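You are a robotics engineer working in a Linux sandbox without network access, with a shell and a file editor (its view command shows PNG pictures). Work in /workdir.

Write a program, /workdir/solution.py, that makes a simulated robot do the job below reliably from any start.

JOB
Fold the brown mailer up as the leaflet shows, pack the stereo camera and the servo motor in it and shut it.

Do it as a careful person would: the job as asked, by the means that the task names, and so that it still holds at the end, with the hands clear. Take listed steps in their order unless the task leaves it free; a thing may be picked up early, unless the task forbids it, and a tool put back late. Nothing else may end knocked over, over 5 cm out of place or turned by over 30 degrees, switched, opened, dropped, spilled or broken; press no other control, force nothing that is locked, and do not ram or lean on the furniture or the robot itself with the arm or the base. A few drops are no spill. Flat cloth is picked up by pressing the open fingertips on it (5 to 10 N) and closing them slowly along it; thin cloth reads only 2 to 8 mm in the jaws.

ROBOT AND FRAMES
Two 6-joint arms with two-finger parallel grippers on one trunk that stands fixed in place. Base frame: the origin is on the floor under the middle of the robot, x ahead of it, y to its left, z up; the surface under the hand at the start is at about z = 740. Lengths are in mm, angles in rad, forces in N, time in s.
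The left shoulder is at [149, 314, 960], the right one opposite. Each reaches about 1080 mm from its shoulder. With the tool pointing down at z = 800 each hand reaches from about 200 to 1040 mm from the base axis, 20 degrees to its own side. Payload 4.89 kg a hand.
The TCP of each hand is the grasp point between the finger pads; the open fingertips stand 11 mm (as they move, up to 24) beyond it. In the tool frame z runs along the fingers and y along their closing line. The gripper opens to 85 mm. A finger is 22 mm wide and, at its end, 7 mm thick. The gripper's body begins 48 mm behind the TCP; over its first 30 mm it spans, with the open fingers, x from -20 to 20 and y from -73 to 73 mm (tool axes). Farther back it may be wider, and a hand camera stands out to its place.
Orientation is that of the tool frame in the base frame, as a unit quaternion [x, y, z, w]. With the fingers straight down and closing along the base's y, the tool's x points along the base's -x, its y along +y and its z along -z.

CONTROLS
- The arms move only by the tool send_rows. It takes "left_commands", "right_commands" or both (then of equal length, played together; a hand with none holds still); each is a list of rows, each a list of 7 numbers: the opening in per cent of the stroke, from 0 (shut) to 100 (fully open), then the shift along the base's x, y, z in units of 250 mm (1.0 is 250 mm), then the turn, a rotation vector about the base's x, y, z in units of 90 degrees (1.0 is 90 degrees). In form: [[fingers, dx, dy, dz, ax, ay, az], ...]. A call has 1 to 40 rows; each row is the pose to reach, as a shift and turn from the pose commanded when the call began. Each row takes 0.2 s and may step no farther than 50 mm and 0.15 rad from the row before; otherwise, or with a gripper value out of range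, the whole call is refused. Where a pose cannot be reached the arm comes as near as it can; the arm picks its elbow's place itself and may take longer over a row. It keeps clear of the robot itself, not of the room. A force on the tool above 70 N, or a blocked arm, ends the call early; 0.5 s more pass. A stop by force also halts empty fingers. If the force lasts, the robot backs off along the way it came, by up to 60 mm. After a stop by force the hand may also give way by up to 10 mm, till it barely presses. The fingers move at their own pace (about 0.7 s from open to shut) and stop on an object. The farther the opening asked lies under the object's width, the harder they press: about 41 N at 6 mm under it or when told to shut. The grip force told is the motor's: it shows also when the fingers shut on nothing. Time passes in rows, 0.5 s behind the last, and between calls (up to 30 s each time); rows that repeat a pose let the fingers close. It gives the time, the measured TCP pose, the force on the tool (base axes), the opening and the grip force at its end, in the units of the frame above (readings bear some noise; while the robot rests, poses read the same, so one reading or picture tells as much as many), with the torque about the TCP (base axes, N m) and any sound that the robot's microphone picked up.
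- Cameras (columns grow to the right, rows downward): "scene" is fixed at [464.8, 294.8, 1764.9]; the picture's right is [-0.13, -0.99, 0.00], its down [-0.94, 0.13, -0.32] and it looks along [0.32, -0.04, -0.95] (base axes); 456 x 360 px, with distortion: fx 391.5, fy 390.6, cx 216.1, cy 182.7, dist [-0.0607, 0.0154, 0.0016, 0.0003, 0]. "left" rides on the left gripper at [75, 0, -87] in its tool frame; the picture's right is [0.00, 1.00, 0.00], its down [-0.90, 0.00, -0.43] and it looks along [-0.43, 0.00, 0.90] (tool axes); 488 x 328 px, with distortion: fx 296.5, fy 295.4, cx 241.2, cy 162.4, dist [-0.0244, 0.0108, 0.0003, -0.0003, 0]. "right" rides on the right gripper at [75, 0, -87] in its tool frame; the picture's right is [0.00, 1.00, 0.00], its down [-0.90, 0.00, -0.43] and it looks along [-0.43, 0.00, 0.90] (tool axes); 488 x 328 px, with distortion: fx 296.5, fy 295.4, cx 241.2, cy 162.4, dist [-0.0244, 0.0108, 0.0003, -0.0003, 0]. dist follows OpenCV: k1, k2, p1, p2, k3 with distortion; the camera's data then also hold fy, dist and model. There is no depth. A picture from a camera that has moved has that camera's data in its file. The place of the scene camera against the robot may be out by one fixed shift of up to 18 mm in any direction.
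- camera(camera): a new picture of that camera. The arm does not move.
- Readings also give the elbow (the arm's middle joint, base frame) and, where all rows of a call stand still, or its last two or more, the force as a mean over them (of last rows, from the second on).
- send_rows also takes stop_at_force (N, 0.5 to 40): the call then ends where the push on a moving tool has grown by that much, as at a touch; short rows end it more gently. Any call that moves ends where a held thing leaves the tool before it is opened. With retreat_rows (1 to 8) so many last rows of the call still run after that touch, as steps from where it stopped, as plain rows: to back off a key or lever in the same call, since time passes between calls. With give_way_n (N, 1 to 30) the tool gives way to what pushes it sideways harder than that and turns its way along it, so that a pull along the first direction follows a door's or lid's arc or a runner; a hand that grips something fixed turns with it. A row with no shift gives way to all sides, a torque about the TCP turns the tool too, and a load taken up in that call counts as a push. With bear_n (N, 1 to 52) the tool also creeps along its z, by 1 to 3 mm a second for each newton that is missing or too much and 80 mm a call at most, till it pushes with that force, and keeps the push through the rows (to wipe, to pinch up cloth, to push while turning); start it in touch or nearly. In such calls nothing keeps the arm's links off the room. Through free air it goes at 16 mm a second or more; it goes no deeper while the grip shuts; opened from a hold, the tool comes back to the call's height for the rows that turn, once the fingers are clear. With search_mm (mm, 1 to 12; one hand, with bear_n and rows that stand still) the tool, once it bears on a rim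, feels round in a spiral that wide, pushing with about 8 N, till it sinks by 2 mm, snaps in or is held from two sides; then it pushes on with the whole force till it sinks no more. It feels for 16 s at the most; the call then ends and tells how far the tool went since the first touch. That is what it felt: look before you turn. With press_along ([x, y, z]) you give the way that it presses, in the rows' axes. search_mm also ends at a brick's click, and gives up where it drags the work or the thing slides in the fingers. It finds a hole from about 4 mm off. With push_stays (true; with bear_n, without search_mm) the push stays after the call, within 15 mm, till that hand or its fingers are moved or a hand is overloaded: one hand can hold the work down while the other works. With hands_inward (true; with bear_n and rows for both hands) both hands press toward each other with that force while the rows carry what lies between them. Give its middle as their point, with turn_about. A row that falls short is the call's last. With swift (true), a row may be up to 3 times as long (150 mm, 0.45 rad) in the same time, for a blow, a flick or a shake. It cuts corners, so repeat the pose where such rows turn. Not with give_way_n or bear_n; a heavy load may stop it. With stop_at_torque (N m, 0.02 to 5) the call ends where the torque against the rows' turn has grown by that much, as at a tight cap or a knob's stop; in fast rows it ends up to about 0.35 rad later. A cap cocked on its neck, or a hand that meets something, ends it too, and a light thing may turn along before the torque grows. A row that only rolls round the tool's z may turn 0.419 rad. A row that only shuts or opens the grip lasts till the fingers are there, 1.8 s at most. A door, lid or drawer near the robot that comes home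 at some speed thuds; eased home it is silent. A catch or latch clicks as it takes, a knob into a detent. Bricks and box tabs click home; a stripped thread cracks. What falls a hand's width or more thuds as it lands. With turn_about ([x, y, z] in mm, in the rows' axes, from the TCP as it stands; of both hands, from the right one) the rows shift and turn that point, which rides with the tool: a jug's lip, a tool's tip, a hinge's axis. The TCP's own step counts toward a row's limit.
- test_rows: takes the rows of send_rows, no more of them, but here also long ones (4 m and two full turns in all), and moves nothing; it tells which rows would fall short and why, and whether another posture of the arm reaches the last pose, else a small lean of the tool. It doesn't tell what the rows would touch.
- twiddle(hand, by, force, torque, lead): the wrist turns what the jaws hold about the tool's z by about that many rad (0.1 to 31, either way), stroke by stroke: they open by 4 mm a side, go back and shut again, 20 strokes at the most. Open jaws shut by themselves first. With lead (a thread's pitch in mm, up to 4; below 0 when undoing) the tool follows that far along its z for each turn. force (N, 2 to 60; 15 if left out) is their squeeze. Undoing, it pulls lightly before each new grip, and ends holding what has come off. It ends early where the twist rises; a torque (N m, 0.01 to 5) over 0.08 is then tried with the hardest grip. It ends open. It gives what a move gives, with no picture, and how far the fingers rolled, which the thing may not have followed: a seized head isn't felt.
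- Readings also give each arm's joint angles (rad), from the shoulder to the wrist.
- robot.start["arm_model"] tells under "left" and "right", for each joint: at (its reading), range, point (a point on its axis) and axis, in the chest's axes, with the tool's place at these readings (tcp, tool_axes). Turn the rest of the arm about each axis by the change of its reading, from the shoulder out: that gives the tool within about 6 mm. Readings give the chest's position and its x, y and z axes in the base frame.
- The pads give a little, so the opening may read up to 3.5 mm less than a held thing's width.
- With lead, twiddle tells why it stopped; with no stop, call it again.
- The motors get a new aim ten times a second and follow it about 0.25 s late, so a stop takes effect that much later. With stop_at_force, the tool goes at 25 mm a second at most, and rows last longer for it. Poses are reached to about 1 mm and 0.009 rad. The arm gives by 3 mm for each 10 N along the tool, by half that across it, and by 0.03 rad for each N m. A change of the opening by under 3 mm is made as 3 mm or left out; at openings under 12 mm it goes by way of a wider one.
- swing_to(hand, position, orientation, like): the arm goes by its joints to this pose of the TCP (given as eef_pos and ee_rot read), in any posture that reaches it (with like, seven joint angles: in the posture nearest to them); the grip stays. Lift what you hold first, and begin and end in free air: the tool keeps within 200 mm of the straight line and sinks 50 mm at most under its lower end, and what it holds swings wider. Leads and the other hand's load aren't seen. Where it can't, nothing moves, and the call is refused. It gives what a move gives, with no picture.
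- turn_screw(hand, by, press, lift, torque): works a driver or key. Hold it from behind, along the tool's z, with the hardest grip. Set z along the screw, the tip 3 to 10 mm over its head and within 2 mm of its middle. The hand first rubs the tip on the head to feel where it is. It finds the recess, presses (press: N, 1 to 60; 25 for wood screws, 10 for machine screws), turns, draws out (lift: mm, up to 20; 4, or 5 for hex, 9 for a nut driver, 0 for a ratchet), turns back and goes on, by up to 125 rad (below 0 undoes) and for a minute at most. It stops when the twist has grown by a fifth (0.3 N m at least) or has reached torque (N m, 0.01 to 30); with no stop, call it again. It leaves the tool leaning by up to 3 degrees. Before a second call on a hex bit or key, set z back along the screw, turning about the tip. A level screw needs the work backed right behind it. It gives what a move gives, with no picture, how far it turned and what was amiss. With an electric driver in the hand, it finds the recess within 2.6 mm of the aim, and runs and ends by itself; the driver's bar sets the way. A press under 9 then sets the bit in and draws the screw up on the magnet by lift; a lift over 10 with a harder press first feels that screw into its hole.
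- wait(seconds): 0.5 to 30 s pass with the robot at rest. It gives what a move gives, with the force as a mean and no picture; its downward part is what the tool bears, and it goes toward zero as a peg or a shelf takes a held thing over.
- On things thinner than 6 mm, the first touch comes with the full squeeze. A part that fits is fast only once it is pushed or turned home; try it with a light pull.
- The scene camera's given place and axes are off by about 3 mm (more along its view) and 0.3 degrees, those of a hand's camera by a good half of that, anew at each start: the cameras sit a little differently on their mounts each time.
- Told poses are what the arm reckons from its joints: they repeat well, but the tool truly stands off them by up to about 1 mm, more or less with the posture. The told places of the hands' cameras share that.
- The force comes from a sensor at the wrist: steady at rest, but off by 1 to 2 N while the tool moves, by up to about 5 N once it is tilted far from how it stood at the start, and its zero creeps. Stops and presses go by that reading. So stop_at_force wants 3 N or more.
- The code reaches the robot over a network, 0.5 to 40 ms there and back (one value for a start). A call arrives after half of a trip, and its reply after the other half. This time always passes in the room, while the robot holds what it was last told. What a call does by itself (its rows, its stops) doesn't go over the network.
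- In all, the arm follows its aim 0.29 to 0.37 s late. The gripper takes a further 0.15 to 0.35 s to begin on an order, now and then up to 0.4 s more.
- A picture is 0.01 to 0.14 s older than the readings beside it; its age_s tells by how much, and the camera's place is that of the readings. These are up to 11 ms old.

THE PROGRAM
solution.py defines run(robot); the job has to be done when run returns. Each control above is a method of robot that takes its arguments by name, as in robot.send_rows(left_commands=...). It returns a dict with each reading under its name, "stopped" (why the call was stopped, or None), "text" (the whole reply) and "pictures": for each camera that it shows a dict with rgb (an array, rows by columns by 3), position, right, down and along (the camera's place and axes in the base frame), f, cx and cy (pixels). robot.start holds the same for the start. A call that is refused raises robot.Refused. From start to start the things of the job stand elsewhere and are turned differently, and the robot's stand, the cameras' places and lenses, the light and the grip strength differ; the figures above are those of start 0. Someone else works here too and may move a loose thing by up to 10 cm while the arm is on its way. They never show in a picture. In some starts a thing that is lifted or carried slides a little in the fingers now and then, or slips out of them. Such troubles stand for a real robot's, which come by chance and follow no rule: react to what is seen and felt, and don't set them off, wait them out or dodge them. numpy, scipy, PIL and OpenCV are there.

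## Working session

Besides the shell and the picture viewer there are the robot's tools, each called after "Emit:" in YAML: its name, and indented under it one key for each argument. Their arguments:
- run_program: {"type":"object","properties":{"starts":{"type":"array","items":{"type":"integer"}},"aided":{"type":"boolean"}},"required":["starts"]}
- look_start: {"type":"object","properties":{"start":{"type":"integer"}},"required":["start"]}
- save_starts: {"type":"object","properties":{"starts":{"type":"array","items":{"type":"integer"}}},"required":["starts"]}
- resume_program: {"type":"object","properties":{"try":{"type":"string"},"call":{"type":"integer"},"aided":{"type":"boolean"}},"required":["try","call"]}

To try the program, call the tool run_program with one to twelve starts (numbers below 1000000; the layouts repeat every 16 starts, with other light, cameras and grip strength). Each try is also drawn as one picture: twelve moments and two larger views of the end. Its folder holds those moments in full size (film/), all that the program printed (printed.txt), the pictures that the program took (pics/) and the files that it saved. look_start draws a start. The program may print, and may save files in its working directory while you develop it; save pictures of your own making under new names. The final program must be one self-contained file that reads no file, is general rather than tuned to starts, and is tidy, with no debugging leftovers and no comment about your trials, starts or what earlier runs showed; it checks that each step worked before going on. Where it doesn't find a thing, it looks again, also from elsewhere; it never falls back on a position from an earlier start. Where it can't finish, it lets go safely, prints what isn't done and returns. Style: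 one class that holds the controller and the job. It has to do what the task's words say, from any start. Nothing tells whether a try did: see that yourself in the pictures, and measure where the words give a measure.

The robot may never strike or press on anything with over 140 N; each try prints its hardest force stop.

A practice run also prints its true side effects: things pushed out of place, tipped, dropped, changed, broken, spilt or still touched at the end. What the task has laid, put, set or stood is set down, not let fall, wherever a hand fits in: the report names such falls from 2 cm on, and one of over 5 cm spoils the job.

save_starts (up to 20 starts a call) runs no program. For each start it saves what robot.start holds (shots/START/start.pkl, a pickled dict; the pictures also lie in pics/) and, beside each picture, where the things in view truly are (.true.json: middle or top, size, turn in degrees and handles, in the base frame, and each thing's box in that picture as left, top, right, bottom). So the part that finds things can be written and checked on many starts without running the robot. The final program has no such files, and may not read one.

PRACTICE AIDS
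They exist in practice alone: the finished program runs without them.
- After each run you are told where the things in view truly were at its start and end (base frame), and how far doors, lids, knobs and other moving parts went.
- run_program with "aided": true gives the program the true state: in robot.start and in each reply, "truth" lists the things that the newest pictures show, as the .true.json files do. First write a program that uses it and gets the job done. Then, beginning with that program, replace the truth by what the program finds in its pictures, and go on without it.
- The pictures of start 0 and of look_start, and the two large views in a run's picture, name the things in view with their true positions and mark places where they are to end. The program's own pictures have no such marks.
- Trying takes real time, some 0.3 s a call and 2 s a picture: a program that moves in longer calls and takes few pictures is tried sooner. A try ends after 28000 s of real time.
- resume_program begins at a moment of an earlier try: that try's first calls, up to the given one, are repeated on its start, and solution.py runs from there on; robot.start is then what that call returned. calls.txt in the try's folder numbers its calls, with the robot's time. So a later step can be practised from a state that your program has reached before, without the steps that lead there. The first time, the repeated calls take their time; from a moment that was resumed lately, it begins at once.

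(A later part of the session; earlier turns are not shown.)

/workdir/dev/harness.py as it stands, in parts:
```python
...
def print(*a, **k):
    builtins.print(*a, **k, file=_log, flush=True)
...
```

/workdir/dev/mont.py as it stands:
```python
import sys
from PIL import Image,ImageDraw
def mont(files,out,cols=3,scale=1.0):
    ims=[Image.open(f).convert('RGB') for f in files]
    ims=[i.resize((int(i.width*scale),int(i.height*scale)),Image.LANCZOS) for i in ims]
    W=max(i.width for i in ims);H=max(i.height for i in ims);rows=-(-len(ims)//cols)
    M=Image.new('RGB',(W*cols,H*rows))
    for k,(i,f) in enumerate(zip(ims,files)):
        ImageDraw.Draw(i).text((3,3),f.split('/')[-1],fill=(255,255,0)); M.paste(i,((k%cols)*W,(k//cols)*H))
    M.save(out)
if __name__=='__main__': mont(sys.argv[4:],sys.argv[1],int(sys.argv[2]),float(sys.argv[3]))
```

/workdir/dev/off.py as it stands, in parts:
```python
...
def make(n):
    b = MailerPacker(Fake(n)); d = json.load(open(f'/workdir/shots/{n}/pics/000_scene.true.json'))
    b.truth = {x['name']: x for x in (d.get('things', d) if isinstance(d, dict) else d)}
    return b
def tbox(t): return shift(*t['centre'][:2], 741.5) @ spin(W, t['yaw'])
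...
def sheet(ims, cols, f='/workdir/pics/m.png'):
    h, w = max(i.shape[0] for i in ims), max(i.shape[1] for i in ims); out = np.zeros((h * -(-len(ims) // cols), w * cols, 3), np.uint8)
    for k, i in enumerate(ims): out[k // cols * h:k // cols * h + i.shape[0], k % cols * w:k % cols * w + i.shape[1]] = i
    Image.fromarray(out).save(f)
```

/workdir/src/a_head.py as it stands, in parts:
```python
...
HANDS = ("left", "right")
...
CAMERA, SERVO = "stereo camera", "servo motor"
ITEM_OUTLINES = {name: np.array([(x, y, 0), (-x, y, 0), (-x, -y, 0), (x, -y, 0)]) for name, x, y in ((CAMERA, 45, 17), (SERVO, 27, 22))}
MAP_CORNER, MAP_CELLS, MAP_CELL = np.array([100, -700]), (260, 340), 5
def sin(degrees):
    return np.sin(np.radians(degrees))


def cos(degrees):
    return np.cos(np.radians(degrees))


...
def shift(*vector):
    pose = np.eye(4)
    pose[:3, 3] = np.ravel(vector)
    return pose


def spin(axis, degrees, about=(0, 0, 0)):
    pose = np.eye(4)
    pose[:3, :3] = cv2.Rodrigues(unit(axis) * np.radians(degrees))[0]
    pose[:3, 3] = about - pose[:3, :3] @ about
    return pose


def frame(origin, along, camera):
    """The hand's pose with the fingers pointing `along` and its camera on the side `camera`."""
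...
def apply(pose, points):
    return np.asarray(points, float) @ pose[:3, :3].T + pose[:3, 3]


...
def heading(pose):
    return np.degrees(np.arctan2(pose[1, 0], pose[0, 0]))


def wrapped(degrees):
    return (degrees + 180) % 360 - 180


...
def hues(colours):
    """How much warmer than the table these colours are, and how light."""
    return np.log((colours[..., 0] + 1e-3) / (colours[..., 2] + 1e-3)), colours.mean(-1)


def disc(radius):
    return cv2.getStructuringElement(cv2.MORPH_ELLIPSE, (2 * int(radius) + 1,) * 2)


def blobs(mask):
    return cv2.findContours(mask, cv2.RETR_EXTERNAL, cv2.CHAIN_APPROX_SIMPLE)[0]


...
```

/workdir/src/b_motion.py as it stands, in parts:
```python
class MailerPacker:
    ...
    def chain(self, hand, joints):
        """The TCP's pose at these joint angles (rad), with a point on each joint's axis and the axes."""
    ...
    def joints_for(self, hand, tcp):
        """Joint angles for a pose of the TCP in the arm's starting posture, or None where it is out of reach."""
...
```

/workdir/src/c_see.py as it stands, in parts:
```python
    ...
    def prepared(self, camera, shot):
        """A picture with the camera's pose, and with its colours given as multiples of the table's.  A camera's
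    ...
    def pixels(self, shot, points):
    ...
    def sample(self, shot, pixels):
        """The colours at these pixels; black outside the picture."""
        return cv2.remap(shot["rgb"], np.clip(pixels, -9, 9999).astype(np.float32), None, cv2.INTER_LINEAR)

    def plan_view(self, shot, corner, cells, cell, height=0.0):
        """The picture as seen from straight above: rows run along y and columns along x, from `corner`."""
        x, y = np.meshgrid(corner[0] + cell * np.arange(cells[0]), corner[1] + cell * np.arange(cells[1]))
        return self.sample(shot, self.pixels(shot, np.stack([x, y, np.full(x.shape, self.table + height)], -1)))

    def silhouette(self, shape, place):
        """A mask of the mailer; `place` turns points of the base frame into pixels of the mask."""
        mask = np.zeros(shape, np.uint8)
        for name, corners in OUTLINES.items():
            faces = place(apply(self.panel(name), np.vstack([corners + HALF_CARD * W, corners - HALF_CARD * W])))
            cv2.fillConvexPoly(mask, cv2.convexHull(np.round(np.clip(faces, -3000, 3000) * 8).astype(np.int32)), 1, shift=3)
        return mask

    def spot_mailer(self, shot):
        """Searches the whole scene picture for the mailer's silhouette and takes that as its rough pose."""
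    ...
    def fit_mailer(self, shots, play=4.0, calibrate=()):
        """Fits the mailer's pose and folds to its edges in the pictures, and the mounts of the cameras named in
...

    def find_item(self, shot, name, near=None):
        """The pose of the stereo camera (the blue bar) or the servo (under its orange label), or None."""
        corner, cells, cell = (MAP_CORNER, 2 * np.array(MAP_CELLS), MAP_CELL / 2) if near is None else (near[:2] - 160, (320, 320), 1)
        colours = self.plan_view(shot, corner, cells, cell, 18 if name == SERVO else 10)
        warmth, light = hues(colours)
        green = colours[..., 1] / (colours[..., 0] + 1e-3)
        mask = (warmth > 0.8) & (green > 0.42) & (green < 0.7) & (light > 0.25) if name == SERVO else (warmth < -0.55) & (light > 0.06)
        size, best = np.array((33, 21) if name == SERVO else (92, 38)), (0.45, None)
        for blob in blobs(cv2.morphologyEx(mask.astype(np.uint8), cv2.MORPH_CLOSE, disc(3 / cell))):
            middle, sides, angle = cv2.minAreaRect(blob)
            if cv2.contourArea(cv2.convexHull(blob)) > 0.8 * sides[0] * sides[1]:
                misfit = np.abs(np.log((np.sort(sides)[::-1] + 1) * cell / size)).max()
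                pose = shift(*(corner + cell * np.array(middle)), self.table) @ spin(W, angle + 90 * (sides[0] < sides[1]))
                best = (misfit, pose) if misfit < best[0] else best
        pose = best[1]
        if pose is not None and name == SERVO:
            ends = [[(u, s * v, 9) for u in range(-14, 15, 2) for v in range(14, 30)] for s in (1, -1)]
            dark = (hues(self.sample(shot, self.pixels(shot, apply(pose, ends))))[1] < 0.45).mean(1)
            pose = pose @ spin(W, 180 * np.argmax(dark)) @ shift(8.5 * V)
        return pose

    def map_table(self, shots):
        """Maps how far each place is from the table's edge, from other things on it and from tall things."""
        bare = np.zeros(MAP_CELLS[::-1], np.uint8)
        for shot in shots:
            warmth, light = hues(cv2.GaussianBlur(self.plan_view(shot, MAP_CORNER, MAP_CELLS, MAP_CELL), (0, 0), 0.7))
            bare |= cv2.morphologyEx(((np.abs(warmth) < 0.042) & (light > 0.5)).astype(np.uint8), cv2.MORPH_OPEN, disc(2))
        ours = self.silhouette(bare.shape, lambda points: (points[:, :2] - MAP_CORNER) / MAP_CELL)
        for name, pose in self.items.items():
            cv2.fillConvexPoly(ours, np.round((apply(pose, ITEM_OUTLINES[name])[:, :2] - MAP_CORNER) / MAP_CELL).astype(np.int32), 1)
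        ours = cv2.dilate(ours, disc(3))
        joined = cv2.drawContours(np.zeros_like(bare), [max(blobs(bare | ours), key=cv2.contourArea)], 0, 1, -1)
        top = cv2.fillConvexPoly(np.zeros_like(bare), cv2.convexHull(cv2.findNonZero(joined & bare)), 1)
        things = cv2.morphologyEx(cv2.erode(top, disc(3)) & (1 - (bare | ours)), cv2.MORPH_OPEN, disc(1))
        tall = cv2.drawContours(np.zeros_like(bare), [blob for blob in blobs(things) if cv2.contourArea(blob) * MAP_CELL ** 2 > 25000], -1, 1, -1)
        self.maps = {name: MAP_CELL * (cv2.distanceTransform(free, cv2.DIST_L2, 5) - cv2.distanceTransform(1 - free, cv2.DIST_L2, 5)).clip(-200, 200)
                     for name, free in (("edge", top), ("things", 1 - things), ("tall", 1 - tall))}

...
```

View /workdir/pics/m.png

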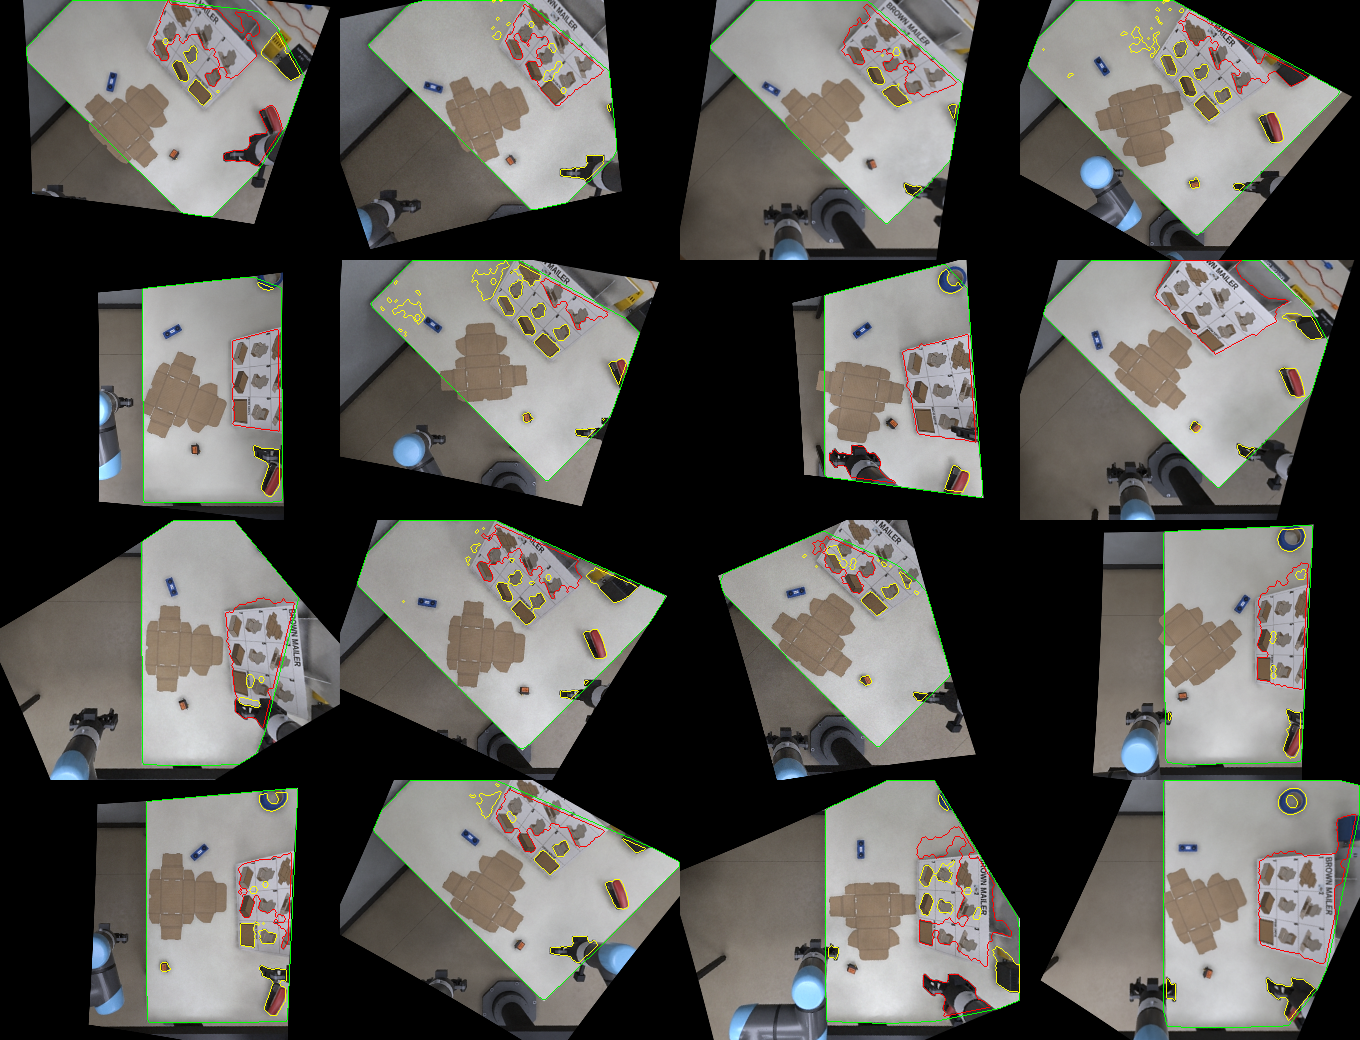

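```bash
cd /workdir; cat > /tmp/a.py <<'E'
exec(open('/workdir/dev/off.py').read())
np.set_printoptions(precision=2)
for n in range(16):
    b=make(n); T=tbox(b.truth['brown mailer'])
    sh=b.prepared('scene',b.robot.start['pictures']['scene']); b.box=T; b.fit_mailer([sh],8); off=b.box[:2,3]-T[:2,3]
    w,l=hues(cv2.blur(sh['rgb'],(5,5))); h=np.histogram(w[l>0.75],np.arange(-.125,.09,.0167))[0]
    t=b.truth[SERVO]; P=shift(*(t['centre'][:2]+off),758)@spin(W,t['yaw'])
    c=b.sample(sh,b.pixels(sh,apply(P,[[(u,v-8.5,0) for u in range(-10,11,2) for v in range(-5,6,2)]])))[0]; m=np.median(c,0)
    print(n,(h*100/h.sum()).astype(int),'label',m,'w%.2f g%.2f'%(np.log(m[0]/m[2]),m[1]/m[0]), 'f%d'%sh['f'])
E
python /tmp/a.py
```

```text
0 [ 0  0  0  0  4  5 13 25 38  9  0  0] label [0.92 0.51 0.32] w1.07 g0.56 f391
1 [ 0  0  0  0  7  5  9 35 28 11  0  0] label [0.93 0.52 0.33] w1.05 g0.55 f346
2 [ 0  0  0  1  6  5 18 45 20  1  0  0] label [0.88 0.53 0.38] w0.84 g0.60 f306
3 [ 0  0  0  0  2  6  9 28 17 33  1  0] label [0.81 0.47 0.33] w0.89 g0.58 f364
4 [ 0  0  0  0  9  1  2 60 22  1  0  1] label [0.91 0.51 0.31] w1.07 g0.56 f416
5 [ 0  0  0  0  3  5  9 32 18 27  1  0] label [0.89 0.5  0.31] w1.04 g0.56 f350
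6 [ 0  0  0  3  8  2 11 37 35  0  0  0] label [0.87 0.49 0.29] w1.09 g0.56 f458
7 [ 1  0  0  5  5  1 14 33 27  8  1  0] label [0.87 0.53 0.35] w0.91 g0.61 f288
8 [ 0  0  0  3  7  2 10 53 17  2  0  0] label [0.93 0.54 0.36] w0.94 g0.58 f314
9 [ 0  0  0  0  2  6 16 21 30 18  0  3] label [0.92 0.52 0.33] w1.04 g0.56 f359
10 [ 0  0  0  0  5  7 12 27 24 21  0  0] label [0.89 0.52 0.35] w0.92 g0.59 f417
11 [ 0  0  0  0  5  3  4 43 33  8  0  0] label [0.89 0.53 0.36] w0.92 g0.60 f369
12 [ 0  0  0  0  3  4 14 21 42 12  0  0] label [0.87 0.48 0.32] w1.00 g0.55 f404
13 [ 0  0  0  0  5  4  5 38 24 19  1  0] label [0.88 0.49 0.33] w0.98 g0.56 f344
14 [ 0  0  0  0  4  6 10 26 29 17  3  0] label [0.89 0.55 0.4 ] w0.81 g0.62 f314
15 [ 0  0  0  3  7  1 19 21 37  6  0  0] label [0.82 0.49 0.37] w0.78 g0.59 f314
```

```bash
cd /workdir; python - <<'E'
s=open('src/c_see.py').read()
s=s.replace("mask = (warmth > 0.8) & (green > 0.42) & (green < 0.7) & (light > 0.25) if name == SERVO else (warmth < -0.55) & (light > 0.06)",
"mask = (warmth > 0.6) & (green > 0.44) & (green < 0.69) & (light > 0.25) if name == SERVO else (warmth < -0.55) & (light > 0.06)")
a=s.index('        bare = np.zeros(MAP_CELLS'); b=s.index('        self.maps = {name')
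s=s[:a]+'''        ours = self.silhouette(MAP_CELLS[::-1], lambda points: (points[:, :2] - MAP_CORNER) / MAP_CELL)
        for name, pose in self.items.items():
            cv2.fillConvexPoly(ours, np.round((apply(pose, ITEM_OUTLINES[name])[:, :2] - MAP_CORNER) / MAP_CELL).astype(np.int32), 1)
        ours, bare = cv2.dilate(ours, disc(4)), np.zeros_like(ours)
        for shot in shots:
            warmth, light = hues(cv2.GaussianBlur(self.plan_view(shot, MAP_CORNER, MAP_CELLS, MAP_CELL), (0, 0), 0.6))
            plain = (np.abs(warmth) < 0.085) & (light > 0.45) & (cv2.morphologyEx(light, cv2.MORPH_GRADIENT, disc(1)) < 0.085)
            bare |= cv2.dilate(cv2.morphologyEx(plain.astype(np.uint8) | ours, cv2.MORPH_OPEN, disc(6)), disc(1))
        bare = cv2.drawContours(np.zeros_like(bare), [max(blobs(bare), key=cv2.contourArea)], 0, 1, -1) & bare
        top = cv2.fillConvexPoly(np.zeros_like(bare), cv2.convexHull(cv2.findNonZero(bare & (1 - ours))), 1)
        things = cv2.morphologyEx(cv2.erode(top, disc(3)) & (1 - bare), cv2.MORPH_OPEN, disc(2))
        tall = cv2.drawContours(np.zeros_like(bare), [blob for blob in blobs(things) if cv2.contourArea(blob) * MAP_CELL ** 2 > 25000], -1, 1, -1)
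'''+s[b:]
open('src/c_see.py','w').write(s)
E
cat > /tmp/a.py <<'E'
exec(open('/workdir/dev/off.py').read())
ims=[]
for n in range(16):
    b=make(n); T=tbox(b.truth['brown mailer']); t=time.time()
    sh=b.prepared('scene',b.robot.start['pictures']['scene']); b.box=shift(700,200,741.5)
    top=b.spot_mailer(sh); r=b.fit_mailer([sh],5); off=b.box[:2,3]-T[:2,3]; o=[]
    for name in (SERVO,CAMERA):
        p=b.find_item(sh,name); t=b.truth[name]
        if p is None: o.append('NONE'); continue
        b.items[name]=p; o.append(np.r_[p[:2,3]-t['centre'][:2]-off,wrapped(heading(p)-t['yaw'])])
    print(n,'%.2f %.2f'%(top,r[0]),*o,end=' | ')
    b.map_table([sh])
    im=np.clip(b.plan_view(sh,MAP_CORNER,MAP_CELLS,MAP_CELL)*190,0,255).astype(np.uint8)
    for k,c in (('edge',(0,255,0)),('things',(255,255,0)),('tall',(255,0,0))):
        cv2.drawContours(im,cv2.findContours(((b.maps[k]>0)==(k=='edge')).astype(np.uint8),cv2.RETR_LIST,cv2.CHAIN_APPROX_NONE)[0],-1,c,1)
    ims.append(np.ascontiguousarray(im.transpose(1,0,2)[::-1,::-1]))
sheet(ims,4)
E
python /tmp/a.py
```

```text
0 0.83 0.82 [ 1.  -1.8  1.3] [0.5 2.2 0.8] | 1 0.84 0.87 [-2.   1.1  5.8] [  1.9   1.8 178.6] | 2 0.82 0.84 [ 1.  -2.6 -2.6] [1.  1.1 0. ] | 3 0.90 0.98 [-4.5 -3.8  2.5] [  2.6   0.2 179.7] | 4 0.87 0.91 [-2.4 -2.1 -3. ] [ 4.4 -0.8  0.1] | 5 0.86 0.83 [-2.1  0.1 -0.7] [  2.3   1.9 179.1] | 6 0.80 0.86 [-2.9 -5.5  0. ] [ 3.  -0.3  0. ] | 7 0.86 1.00 NONE [0.1 1.3 0.1] | 8 0.81 1.00 NONE [ 0.9 -1.  -0.3] | 9 0.84 1.00 [ 1.4 -1.9  4. ] [  0.3  -0.6 178.7] | 10 0.85 0.94 [-1.8 -4.7 -0.4] [ 2.  -0.7  0. ] | 11 0.89 0.83 [-2.4  3.9 -7. ] [   1.7    0.5 -178.7] | 12 0.86 1.00 [-3.3  0.3 -1. ] [   3.1   -1.1 -179.4] | 13 0.85 1.00 [-0.4 -0.8 -7. ] [ 0.1 -0.5 -0.7] | 14 0.85 0.98 [-3.6  2.4 -0.2] [  2.    0.2 179.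 ] | 15 0.83 0.93 [-4.6 -4.  -7.6] [1.4 1.7 0. ] | 
```

View /workdir/pics/m.png

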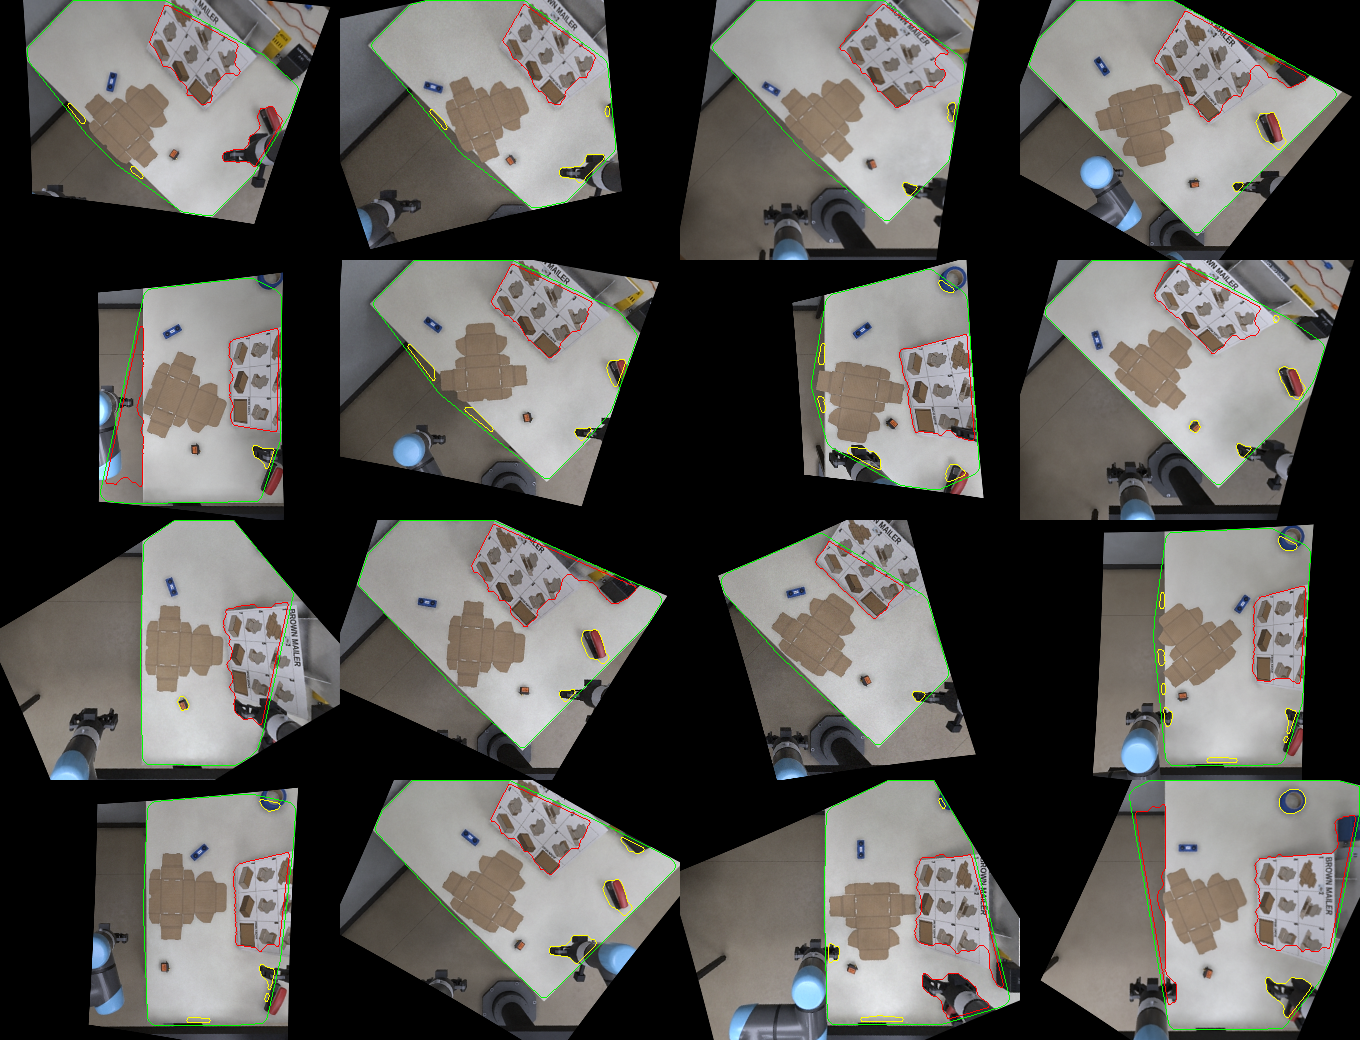

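```bash
cd /workdir; python - <<'E'
s=open('src/c_see.py').read()
s=s.replace("> 0.8 * sides[0] * sides[1]","> 0.68 * sides[0] * sides[1]")
a=s.index('            bare |= cv2.dilate'); b=s.index('        tall = cv2.drawC')
s=s[:a]+'''            bare |= cv2.morphologyEx(plain.astype(np.uint8) | ours, cv2.MORPH_OPEN, disc(6))
        bare &= cv2.drawContours(np.zeros_like(bare), [max(blobs(bare), key=cv2.contourArea)], 0, 1, -1)
        top = cv2.dilate(cv2.fillConvexPoly(np.zeros_like(bare), cv2.convexHull(cv2.findNonZero(bare & (1 - ours))), 1), disc(1))
        things = cv2.morphologyEx(cv2.erode(top, disc(3)) & (1 - cv2.dilate(bare, disc(1))), cv2.MORPH_OPEN, disc(2))
'''+s[b:]
s=s.replace("(light > 0.45) & (cv2.morph","(light > 0.55) & (cv2.morph")
open('src/c_see.py','w').write(s)
E
cp /tmp/a.py dev/v_map.py; python /tmp/a.py
```

```text
0 0.83 0.82 [ 1.  -1.8  1.3] [0.5 2.2 0.8] | 1 0.84 0.87 [-2.   1.1  5.8] [  1.9   1.8 178.6] | 2 0.82 0.84 [ 1.  -2.6 -2.6] [1.  1.1 0. ] | 3 0.90 0.98 [-4.5 -3.8  2.5] [  2.6   0.2 179.7] | 4 0.87 0.91 [-2.4 -2.1 -3. ] [ 4.4 -0.8  0.1] | 5 0.86 0.83 [-2.1  0.1 -0.7] [  2.3   1.9 179.1] | 6 0.80 0.86 [-2.9 -5.5  0. ] [ 3.  -0.3  0. ] | 7 0.86 1.00 [ 810.7 -478.3  -89. ] [0.1 1.3 0.1] | 8 0.81 1.00 [-0.2  1.6  1.8] [ 0.9 -1.  -0.3] | 9 0.84 1.00 [ 1.4 -1.9  4. ] [  0.3  -0.6 178.7] | 10 0.85 0.94 [-1.8 -4.7 -0.4] [ 2.  -0.7  0. ] | 11 0.89 0.83 [-2.4  3.9 -7. ] [   1.7    0.5 -178.7] | 12 0.86 1.00 [-3.3  0.3 -1. ] [   3.1   -1.1 -179.4] | 13 0.85 1.00 [-0.4 -0.8 -7. ] [ 0.1 -0.5 -0.7] | 14 0.85 0.98 [-3.6  2.4 -0.2] [ 233. -412.   30.] | 15 0.83 0.93 [-4.6 -4.  -7.6] [1.4 1.7 0. ] | 
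```

View /workdir/pics/m.png

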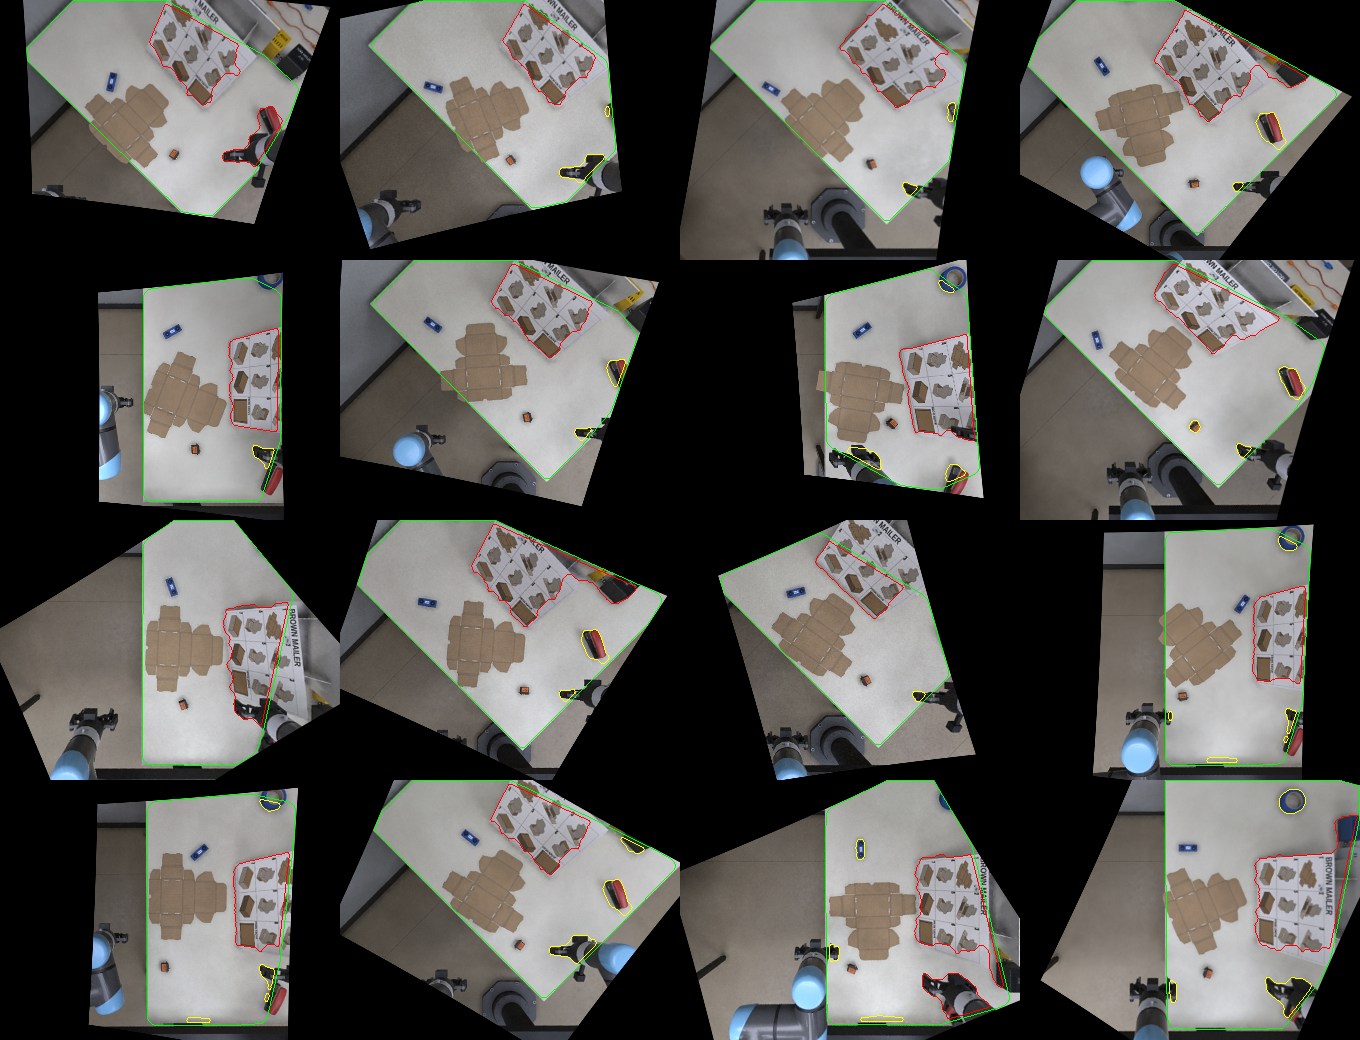

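```bash
cd /workdir; python - <<'E'
s=open('src/c_see.py').read()
a=s.index('    def find_item('); b=s.index('    def map_table(')
s=s[:a]+'''    def find_item(self, shot, name, near=None):
        """The pose of the stereo camera (a blue bar) or the servo (black, with an orange label), or None.
        Unless it is sought `near` a place, it has to lie by itself on the table."""
        corner, cells, cell = (MAP_CORNER, 3 * np.array(MAP_CELLS), MAP_CELL / 3) if near is None else (near[:2] - 160, (320, 320), 1)
        colours = self.plan_view(shot, corner, cells, cell, 18 if name == SERVO else 10)
        warmth, light = hues(colours)
        green = colours[..., 1] / (colours[..., 0] + 1e-3)
        mask = (warmth > 0.55) & (green > 0.44) & (green < 0.72) & (light > 0.25) if name == SERVO else (warmth < -0.55) & (light > 0.06)

        def shades(pose, points):
            return hues(self.sample(shot, self.pixels(shot, apply(pose, points))))

        best = (0.9, None)
        for blob in blobs(cv2.morphologyEx(mask.astype(np.uint8), cv2.MORPH_CLOSE, disc(3 / cell))):
            middle, sides, angle = cv2.minAreaRect(blob)
            misfit = np.abs(np.log((np.sort(sides)[::-1] + 1) * cell / ((33, 21) if name == SERVO else (92, 38)))).max()
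            if misfit > 0.6:
                continue
            pose = shift(*(corner + cell * np.array(middle)), self.table) @ spin(W, angle + 90 * (sides[0] < sides[1]))
            if name == SERVO:
                dark = (shades(pose, [[(u, s * v, 9) for u in range(-14, 15, 2) for v in range(13, 27)] for s in (1, -1)])[1] < 0.45).mean(1)
                pose = pose @ spin(W, 180 * np.argmax(dark)) @ shift(8.5 * V)
                misfit += max(0, 0.5 - dark.max())
            if near is None:
                half = ITEM_OUTLINES[name][0] + 25
                warmth, light = shades(pose, [[(half[0] * cos(turn), half[1] * sin(turn), 0) for turn in range(0, 360, 10)]])
                misfit += 1.2 * np.mean((light < 0.5) | (warmth < -0.1) | (warmth > 0.4))
            best = (misfit, pose) if misfit < best[0] else best
        return best[1]

'''+s[b:]
open('src/c_see.py','w').write(s)
E
python dev/v_map.py
```

```text
0 0.83 0.82 [ 0.9 -2.   1.3] [0.8 2.2 0.6] | 1 0.84 0.87 [-1.9  0.9  7.2] [   2.1    1.7 -179.7] | 2 0.82 0.84 [ 0.5 -2.4  0.8] [1.1 1.3 0. ] | 3 0.90 0.98 [-4.  -4.1  1.1] [  2.7   0.3 179.6] | 4 0.87 0.91 [-1.6 -2.5 -3. ] [ 4.4 -0.8  0.1] | 5 0.86 0.83 [-2.1 -0.1 -0.7] [   2.4    1.9 -179.8] | 6 0.80 0.86 [-2.5 -5.1  0. ] [ 2.8 -0.1  0.5] | 7 0.86 1.00 [-0.8 -1.   4.8] [ 0.2  1.6 -0.6] | 8 0.81 1.00 [-0.7  0.9 -1.6] [ 1.  -0.9  0.2] | 9 0.84 1.00 [ 0.4 -0.6 -2.3] [  0.2  -0.5 178.7] | 10 0.85 0.94 [-1.5 -5.  -0.4] [ 2.2 -0.9 -0.6] | 11 0.89 0.83 [-2.8  4.8 -7. ] [   1.6    0.6 -180. ] | 12 0.86 1.00 [-2.5 -1.  -1. ] [   2.8   -0.8 -179.8] | 13 0.85 1.00 [-0.2 -1.  -7. ] [ 0.3  0.2 -0.7] | 14 0.85 0.98 [-3.7  2.  -0.2] [  1.5  -0.7 179. ] | 15 0.83 0.93 [-5.5 -2.9  0.6] [2.2 1.7 0. ] | 
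```

Emit:
save_starts:
  starts: [16,17,18,19,20,21,22,23,24,25,26,27,28,29,30,31,35,38,46,54]

```text
shots/16: start.pkl, pics/000_scene.true.json, pics/000_right.true.json, pics/000_left.true.json
shots/17: start.pkl, pics/000_scene.true.json, pics/000_right.true.json, pics/000_left.true.json
shots/18: start.pkl, pics/000_scene.true.json, pics/000_right.true.json, pics/000_left.true.json
shots/19: start.pkl, pics/000_scene.true.json, pics/000_right.true.json, pics/000_left.true.json
shots/20: start.pkl, pics/000_scene.true.json, pics/000_right.true.json, pics/000_left.true.json
shots/21: start.pkl, pics/000_scene.true.json, pics/000_right.true.json, pics/000_left.true.json
shots/22: start.pkl, pics/000_scene.true.json, pics/000_right.true.json, pics/000_left.true.json
shots/23: start.pkl, pics/000_scene.true.json, pics/000_right.true.json, pics/000_left.true.json
shots/24: start.pkl, pics/000_scene.true.json, pics/000_right.true.json, pics/000_left.true.json
shots/25: start.pkl, pics/000_scene.true.json, pics/000_right.true.json, pics/000_left.true.json
shots/26: start.pkl, pics/000_scene.true.json, pics/000_right.true.json, pics/000_left.true.json
shots/27: start.pkl, pics/000_scene.true.json, pics/000_right.true.json, pics/000_left.true.json
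shots/28: start.pkl, pics/000_scene.true.json, pics/000_right.true.json, pics/000_left.true.json
shots/29: start.pkl, pics/000_scene.true.json, pics/000_right.true.json, pics/000_left.true.json
shots/30: start.pkl, pics/000_scene.true.json, pics/000_right.true.json, pics/000_left.true.json
shots/31: start.pkl, pics/000_scene.true.json, pics/000_right.true.json, pics/000_left.true.json
shots/35: start.pkl, pics/000_scene.true.json, pics/000_right.true.json, pics/000_left.true.json
shots/38: start.pkl, pics/000_scene.true.json, pics/000_right.true.json, pics/000_left.true.json
shots/46: start.pkl, pics/000_scene.true.json, pics/000_right.true.json, pics/000_left.true.json
shots/54: start.pkl, pics/000_scene.true.json, pics/000_right.true.json, pics/000_left.true.json
```

```bash
cd /workdir; sed -i 's/for n in range(16):/for n in [*range(16,32),35,38,46,54]:/; s/sheet(ims,4)/sheet(ims,5)/' dev/v_map.py; python dev/v_map.py; python - <<'E'
exec(open('/workdir/dev/off.py').read())
for n in (3,19,35,6,22,38,54,14,30,46):
    b=make(n); print(n,[(t['centre'][:2],t['yaw']) for t in (b.truth[k] for k in ('brown mailer',SERVO,CAMERA))],b.now['left_eef_pos'])
E
```

```text
16 0.84 0.81 [-1.  -0.2  1.3] [-2.1 -0.9 -0.4] | 17 0.84 0.87 [-3.  -0.3  2.9] [  1.5   1.3 178.6] | 18 0.86 0.85 [-2.1 -2.4  0.8] [ 1.9  1.8 -1. ] | 19 0.84 1.00 [-1.6 -1.9  1.1] [   1.6    1.  -179.8] | 20 0.79 0.98 [0.7 0.3 3.3] [1.9 0.4 0.4] | 21 0.83 0.84 [ -2.5  -0.5 -12. ] [   1.6    2.6 -179.8] | 22 0.87 0.91 [-1.5 -1.9  0. ] [ 1.2  0.5 -0.5] | 23 0.85 1.00 [-3.6 -1.5  1. ] [1.8 0.8 0.4] | 24 0.86 1.00 [-0.4 -1.5  0.6] [ 3.2  0.6 -0.2] | 25 0.85 1.00 [-1.4 -2.6  4. ] [  1.    0.4 179.2] | 26 0.88 1.00 [-0.5 -1.4  2.7] [ 1.  -0.4 -1.2] | 27 0.84 0.86 [-2.5  3.3 -0.7] [   1.    -0.4 -179.4] | 28 0.84 1.00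 [-6.  -0.   5.3] [   1.8   -0.9 -179.8] | 29 0.84 0.98 [-2.2 -2.2 -0.7] [ 3.2  1.7 -1.8] | 30 0.85 1.00 [-1.8  2.1  1.2] [  2.2  -1.7 179. ] | 31 0.83 0.94 [-2.8  0.2  0.6] [ 2.4 -0.5  0. ] | 35 0.85 0.89 [-3.8 -3.4 -7. ] [  2.    0.3 179.4] | 38 0.81 0.83 [-0.7  0.3  0. ] [ 0.4  1.2 -0.5] | 46 0.82 0.98 NONE [  2.6  -0.2 179. ] | 54 0.88 0.88 [-3.5 -1.1  0. ] [ 2.1 -0.8 -0.2] | 3 [([830.0, 400.0], 104.0), ([476.0, 133.0], -83.0), ([1046.0, 585.0], -145.0)] [519.6, 565.1, 1000.0]
19 [([830.0, 400.0], 104.0), ([476.0, 133.0], -83.0), ([1046.0, 585.0], -145.0)] [421.5, 548.8, 1019.7]
35 [([830.0, 400.0], 104.0), ([476.0, 133.0], -83.0), ([1046.0, 585.0], -145.0)] [574.5, 534.7, 1061.6]
6 [([767.0, 108.0], 80.0), ([586.0, -41.0], 45.0), ([1045.0, 99.0], 126.0)] [548.3, 242.0, 1011.3]
22 [([767.0, 108.0], 80.0), ([586.0, -41.0], 45.0), ([1045.0, 99.0], 126.0)] [597.4, 324.4, 1066.1]
38 [([767.0, 108.0], 80.0), ([586.0, -41.0], 45.0), ([1045.0, 99.0], 126.0)] [569.8, 350.0, 1045.5]
54 [([767.0, 108.0], 80.0), ([586.0, -41.0], 45.0), ([1045.0, 99.0], 126.0)] [684.0, 359.9, 1032.7]
14 [([763.0, 44.0], 92.0), ([456.0, 145.0], -113.0), ([1039.0, 103.0], 1.0)] [648.3, 294.3, 1014.6]
30 [([763.0, 44.0], 92.0), ([456.0, 145.0], -113.0), ([1039.0, 103.0], 1.0)] [648.3, 336.3, 1043.3]
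46 [([763.0, 44.0], 92.0), ([456.0, 145.0], -113.0), ([1039.0, 103.0], 1.0)] [623.7, 268.6, 1054.1]
```

View /workdir/pics/m.png

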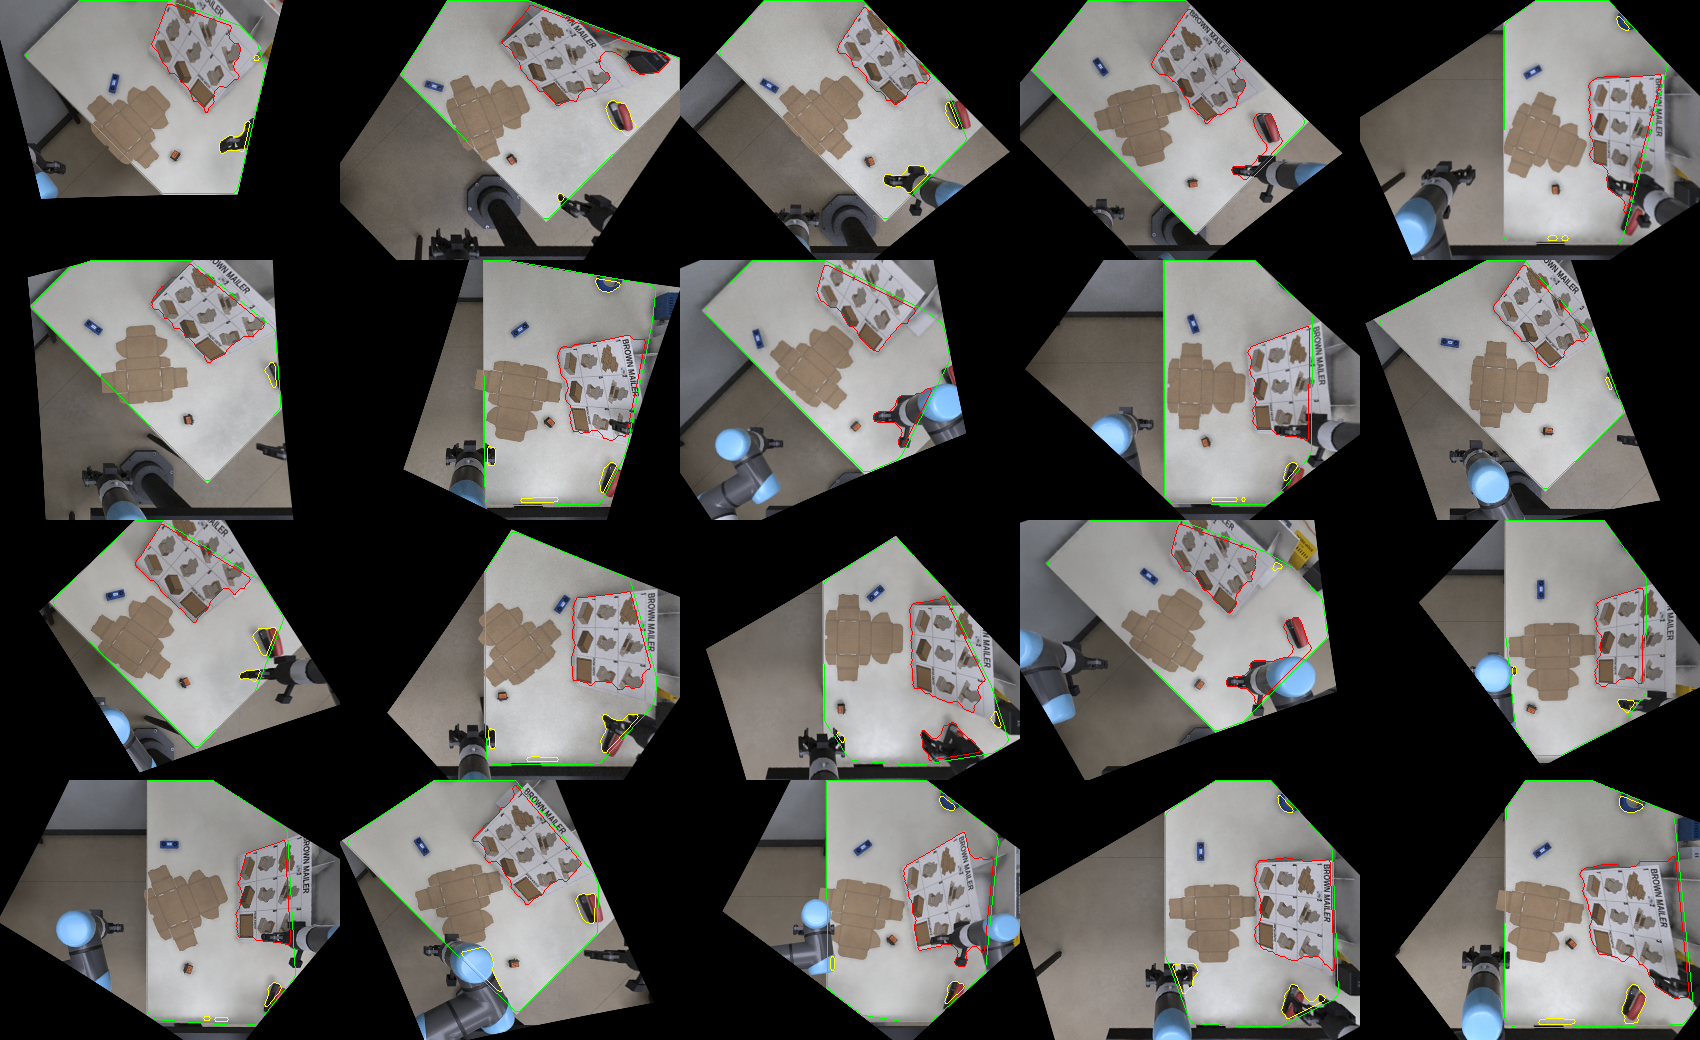

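```bash
cd /workdir; python dev/mont.py pics/m.png 3 1.1 shots/{14,15,54,12,3,17}/pics/000_scene.png; python - <<'E'
exec(open('/workdir/dev/off.py').read())
b=make(0)
for h in HANDS:
    j=b.joints_for(h,frame((600,0,760),-W,-U)); print(j); print(b.chain(h,j)[1].tolist().__repr__()[:0], b.chain(h,j)[1].round(0).tolist())
print(b.arms['left']['range'])
E
```

```text
[0.5 0.7 1.6 2.3 1.6 0.5]
 [[60.0, 420.0, 960.0], [-2.0, 297.0, 960.0], [314.0, 285.0, 1273.0], [567.0, 158.0, 1002.0], [511.0, 45.0, 1002.0], [600.0, -0.0, 902.0]]
[0.5 0.7 1.6 2.3 1.6 0.5]
 [[60.0, -420.0, 960.0], [-2.0, -297.0, 960.0], [314.0, -285.0, 1273.0], [567.0, -158.0, 1002.0], [510.0, -45.0, 1002.0], [600.0, 0.0, 902.0]]
[[-2.96706, 2.96706], [-1.65806, 1.95477], [0.0, 0.0], [0.03491, 2.86234], [-1.15192, 4.76475], [-2.96706, 2.96706], [-3.05433, 3.05433]]
```

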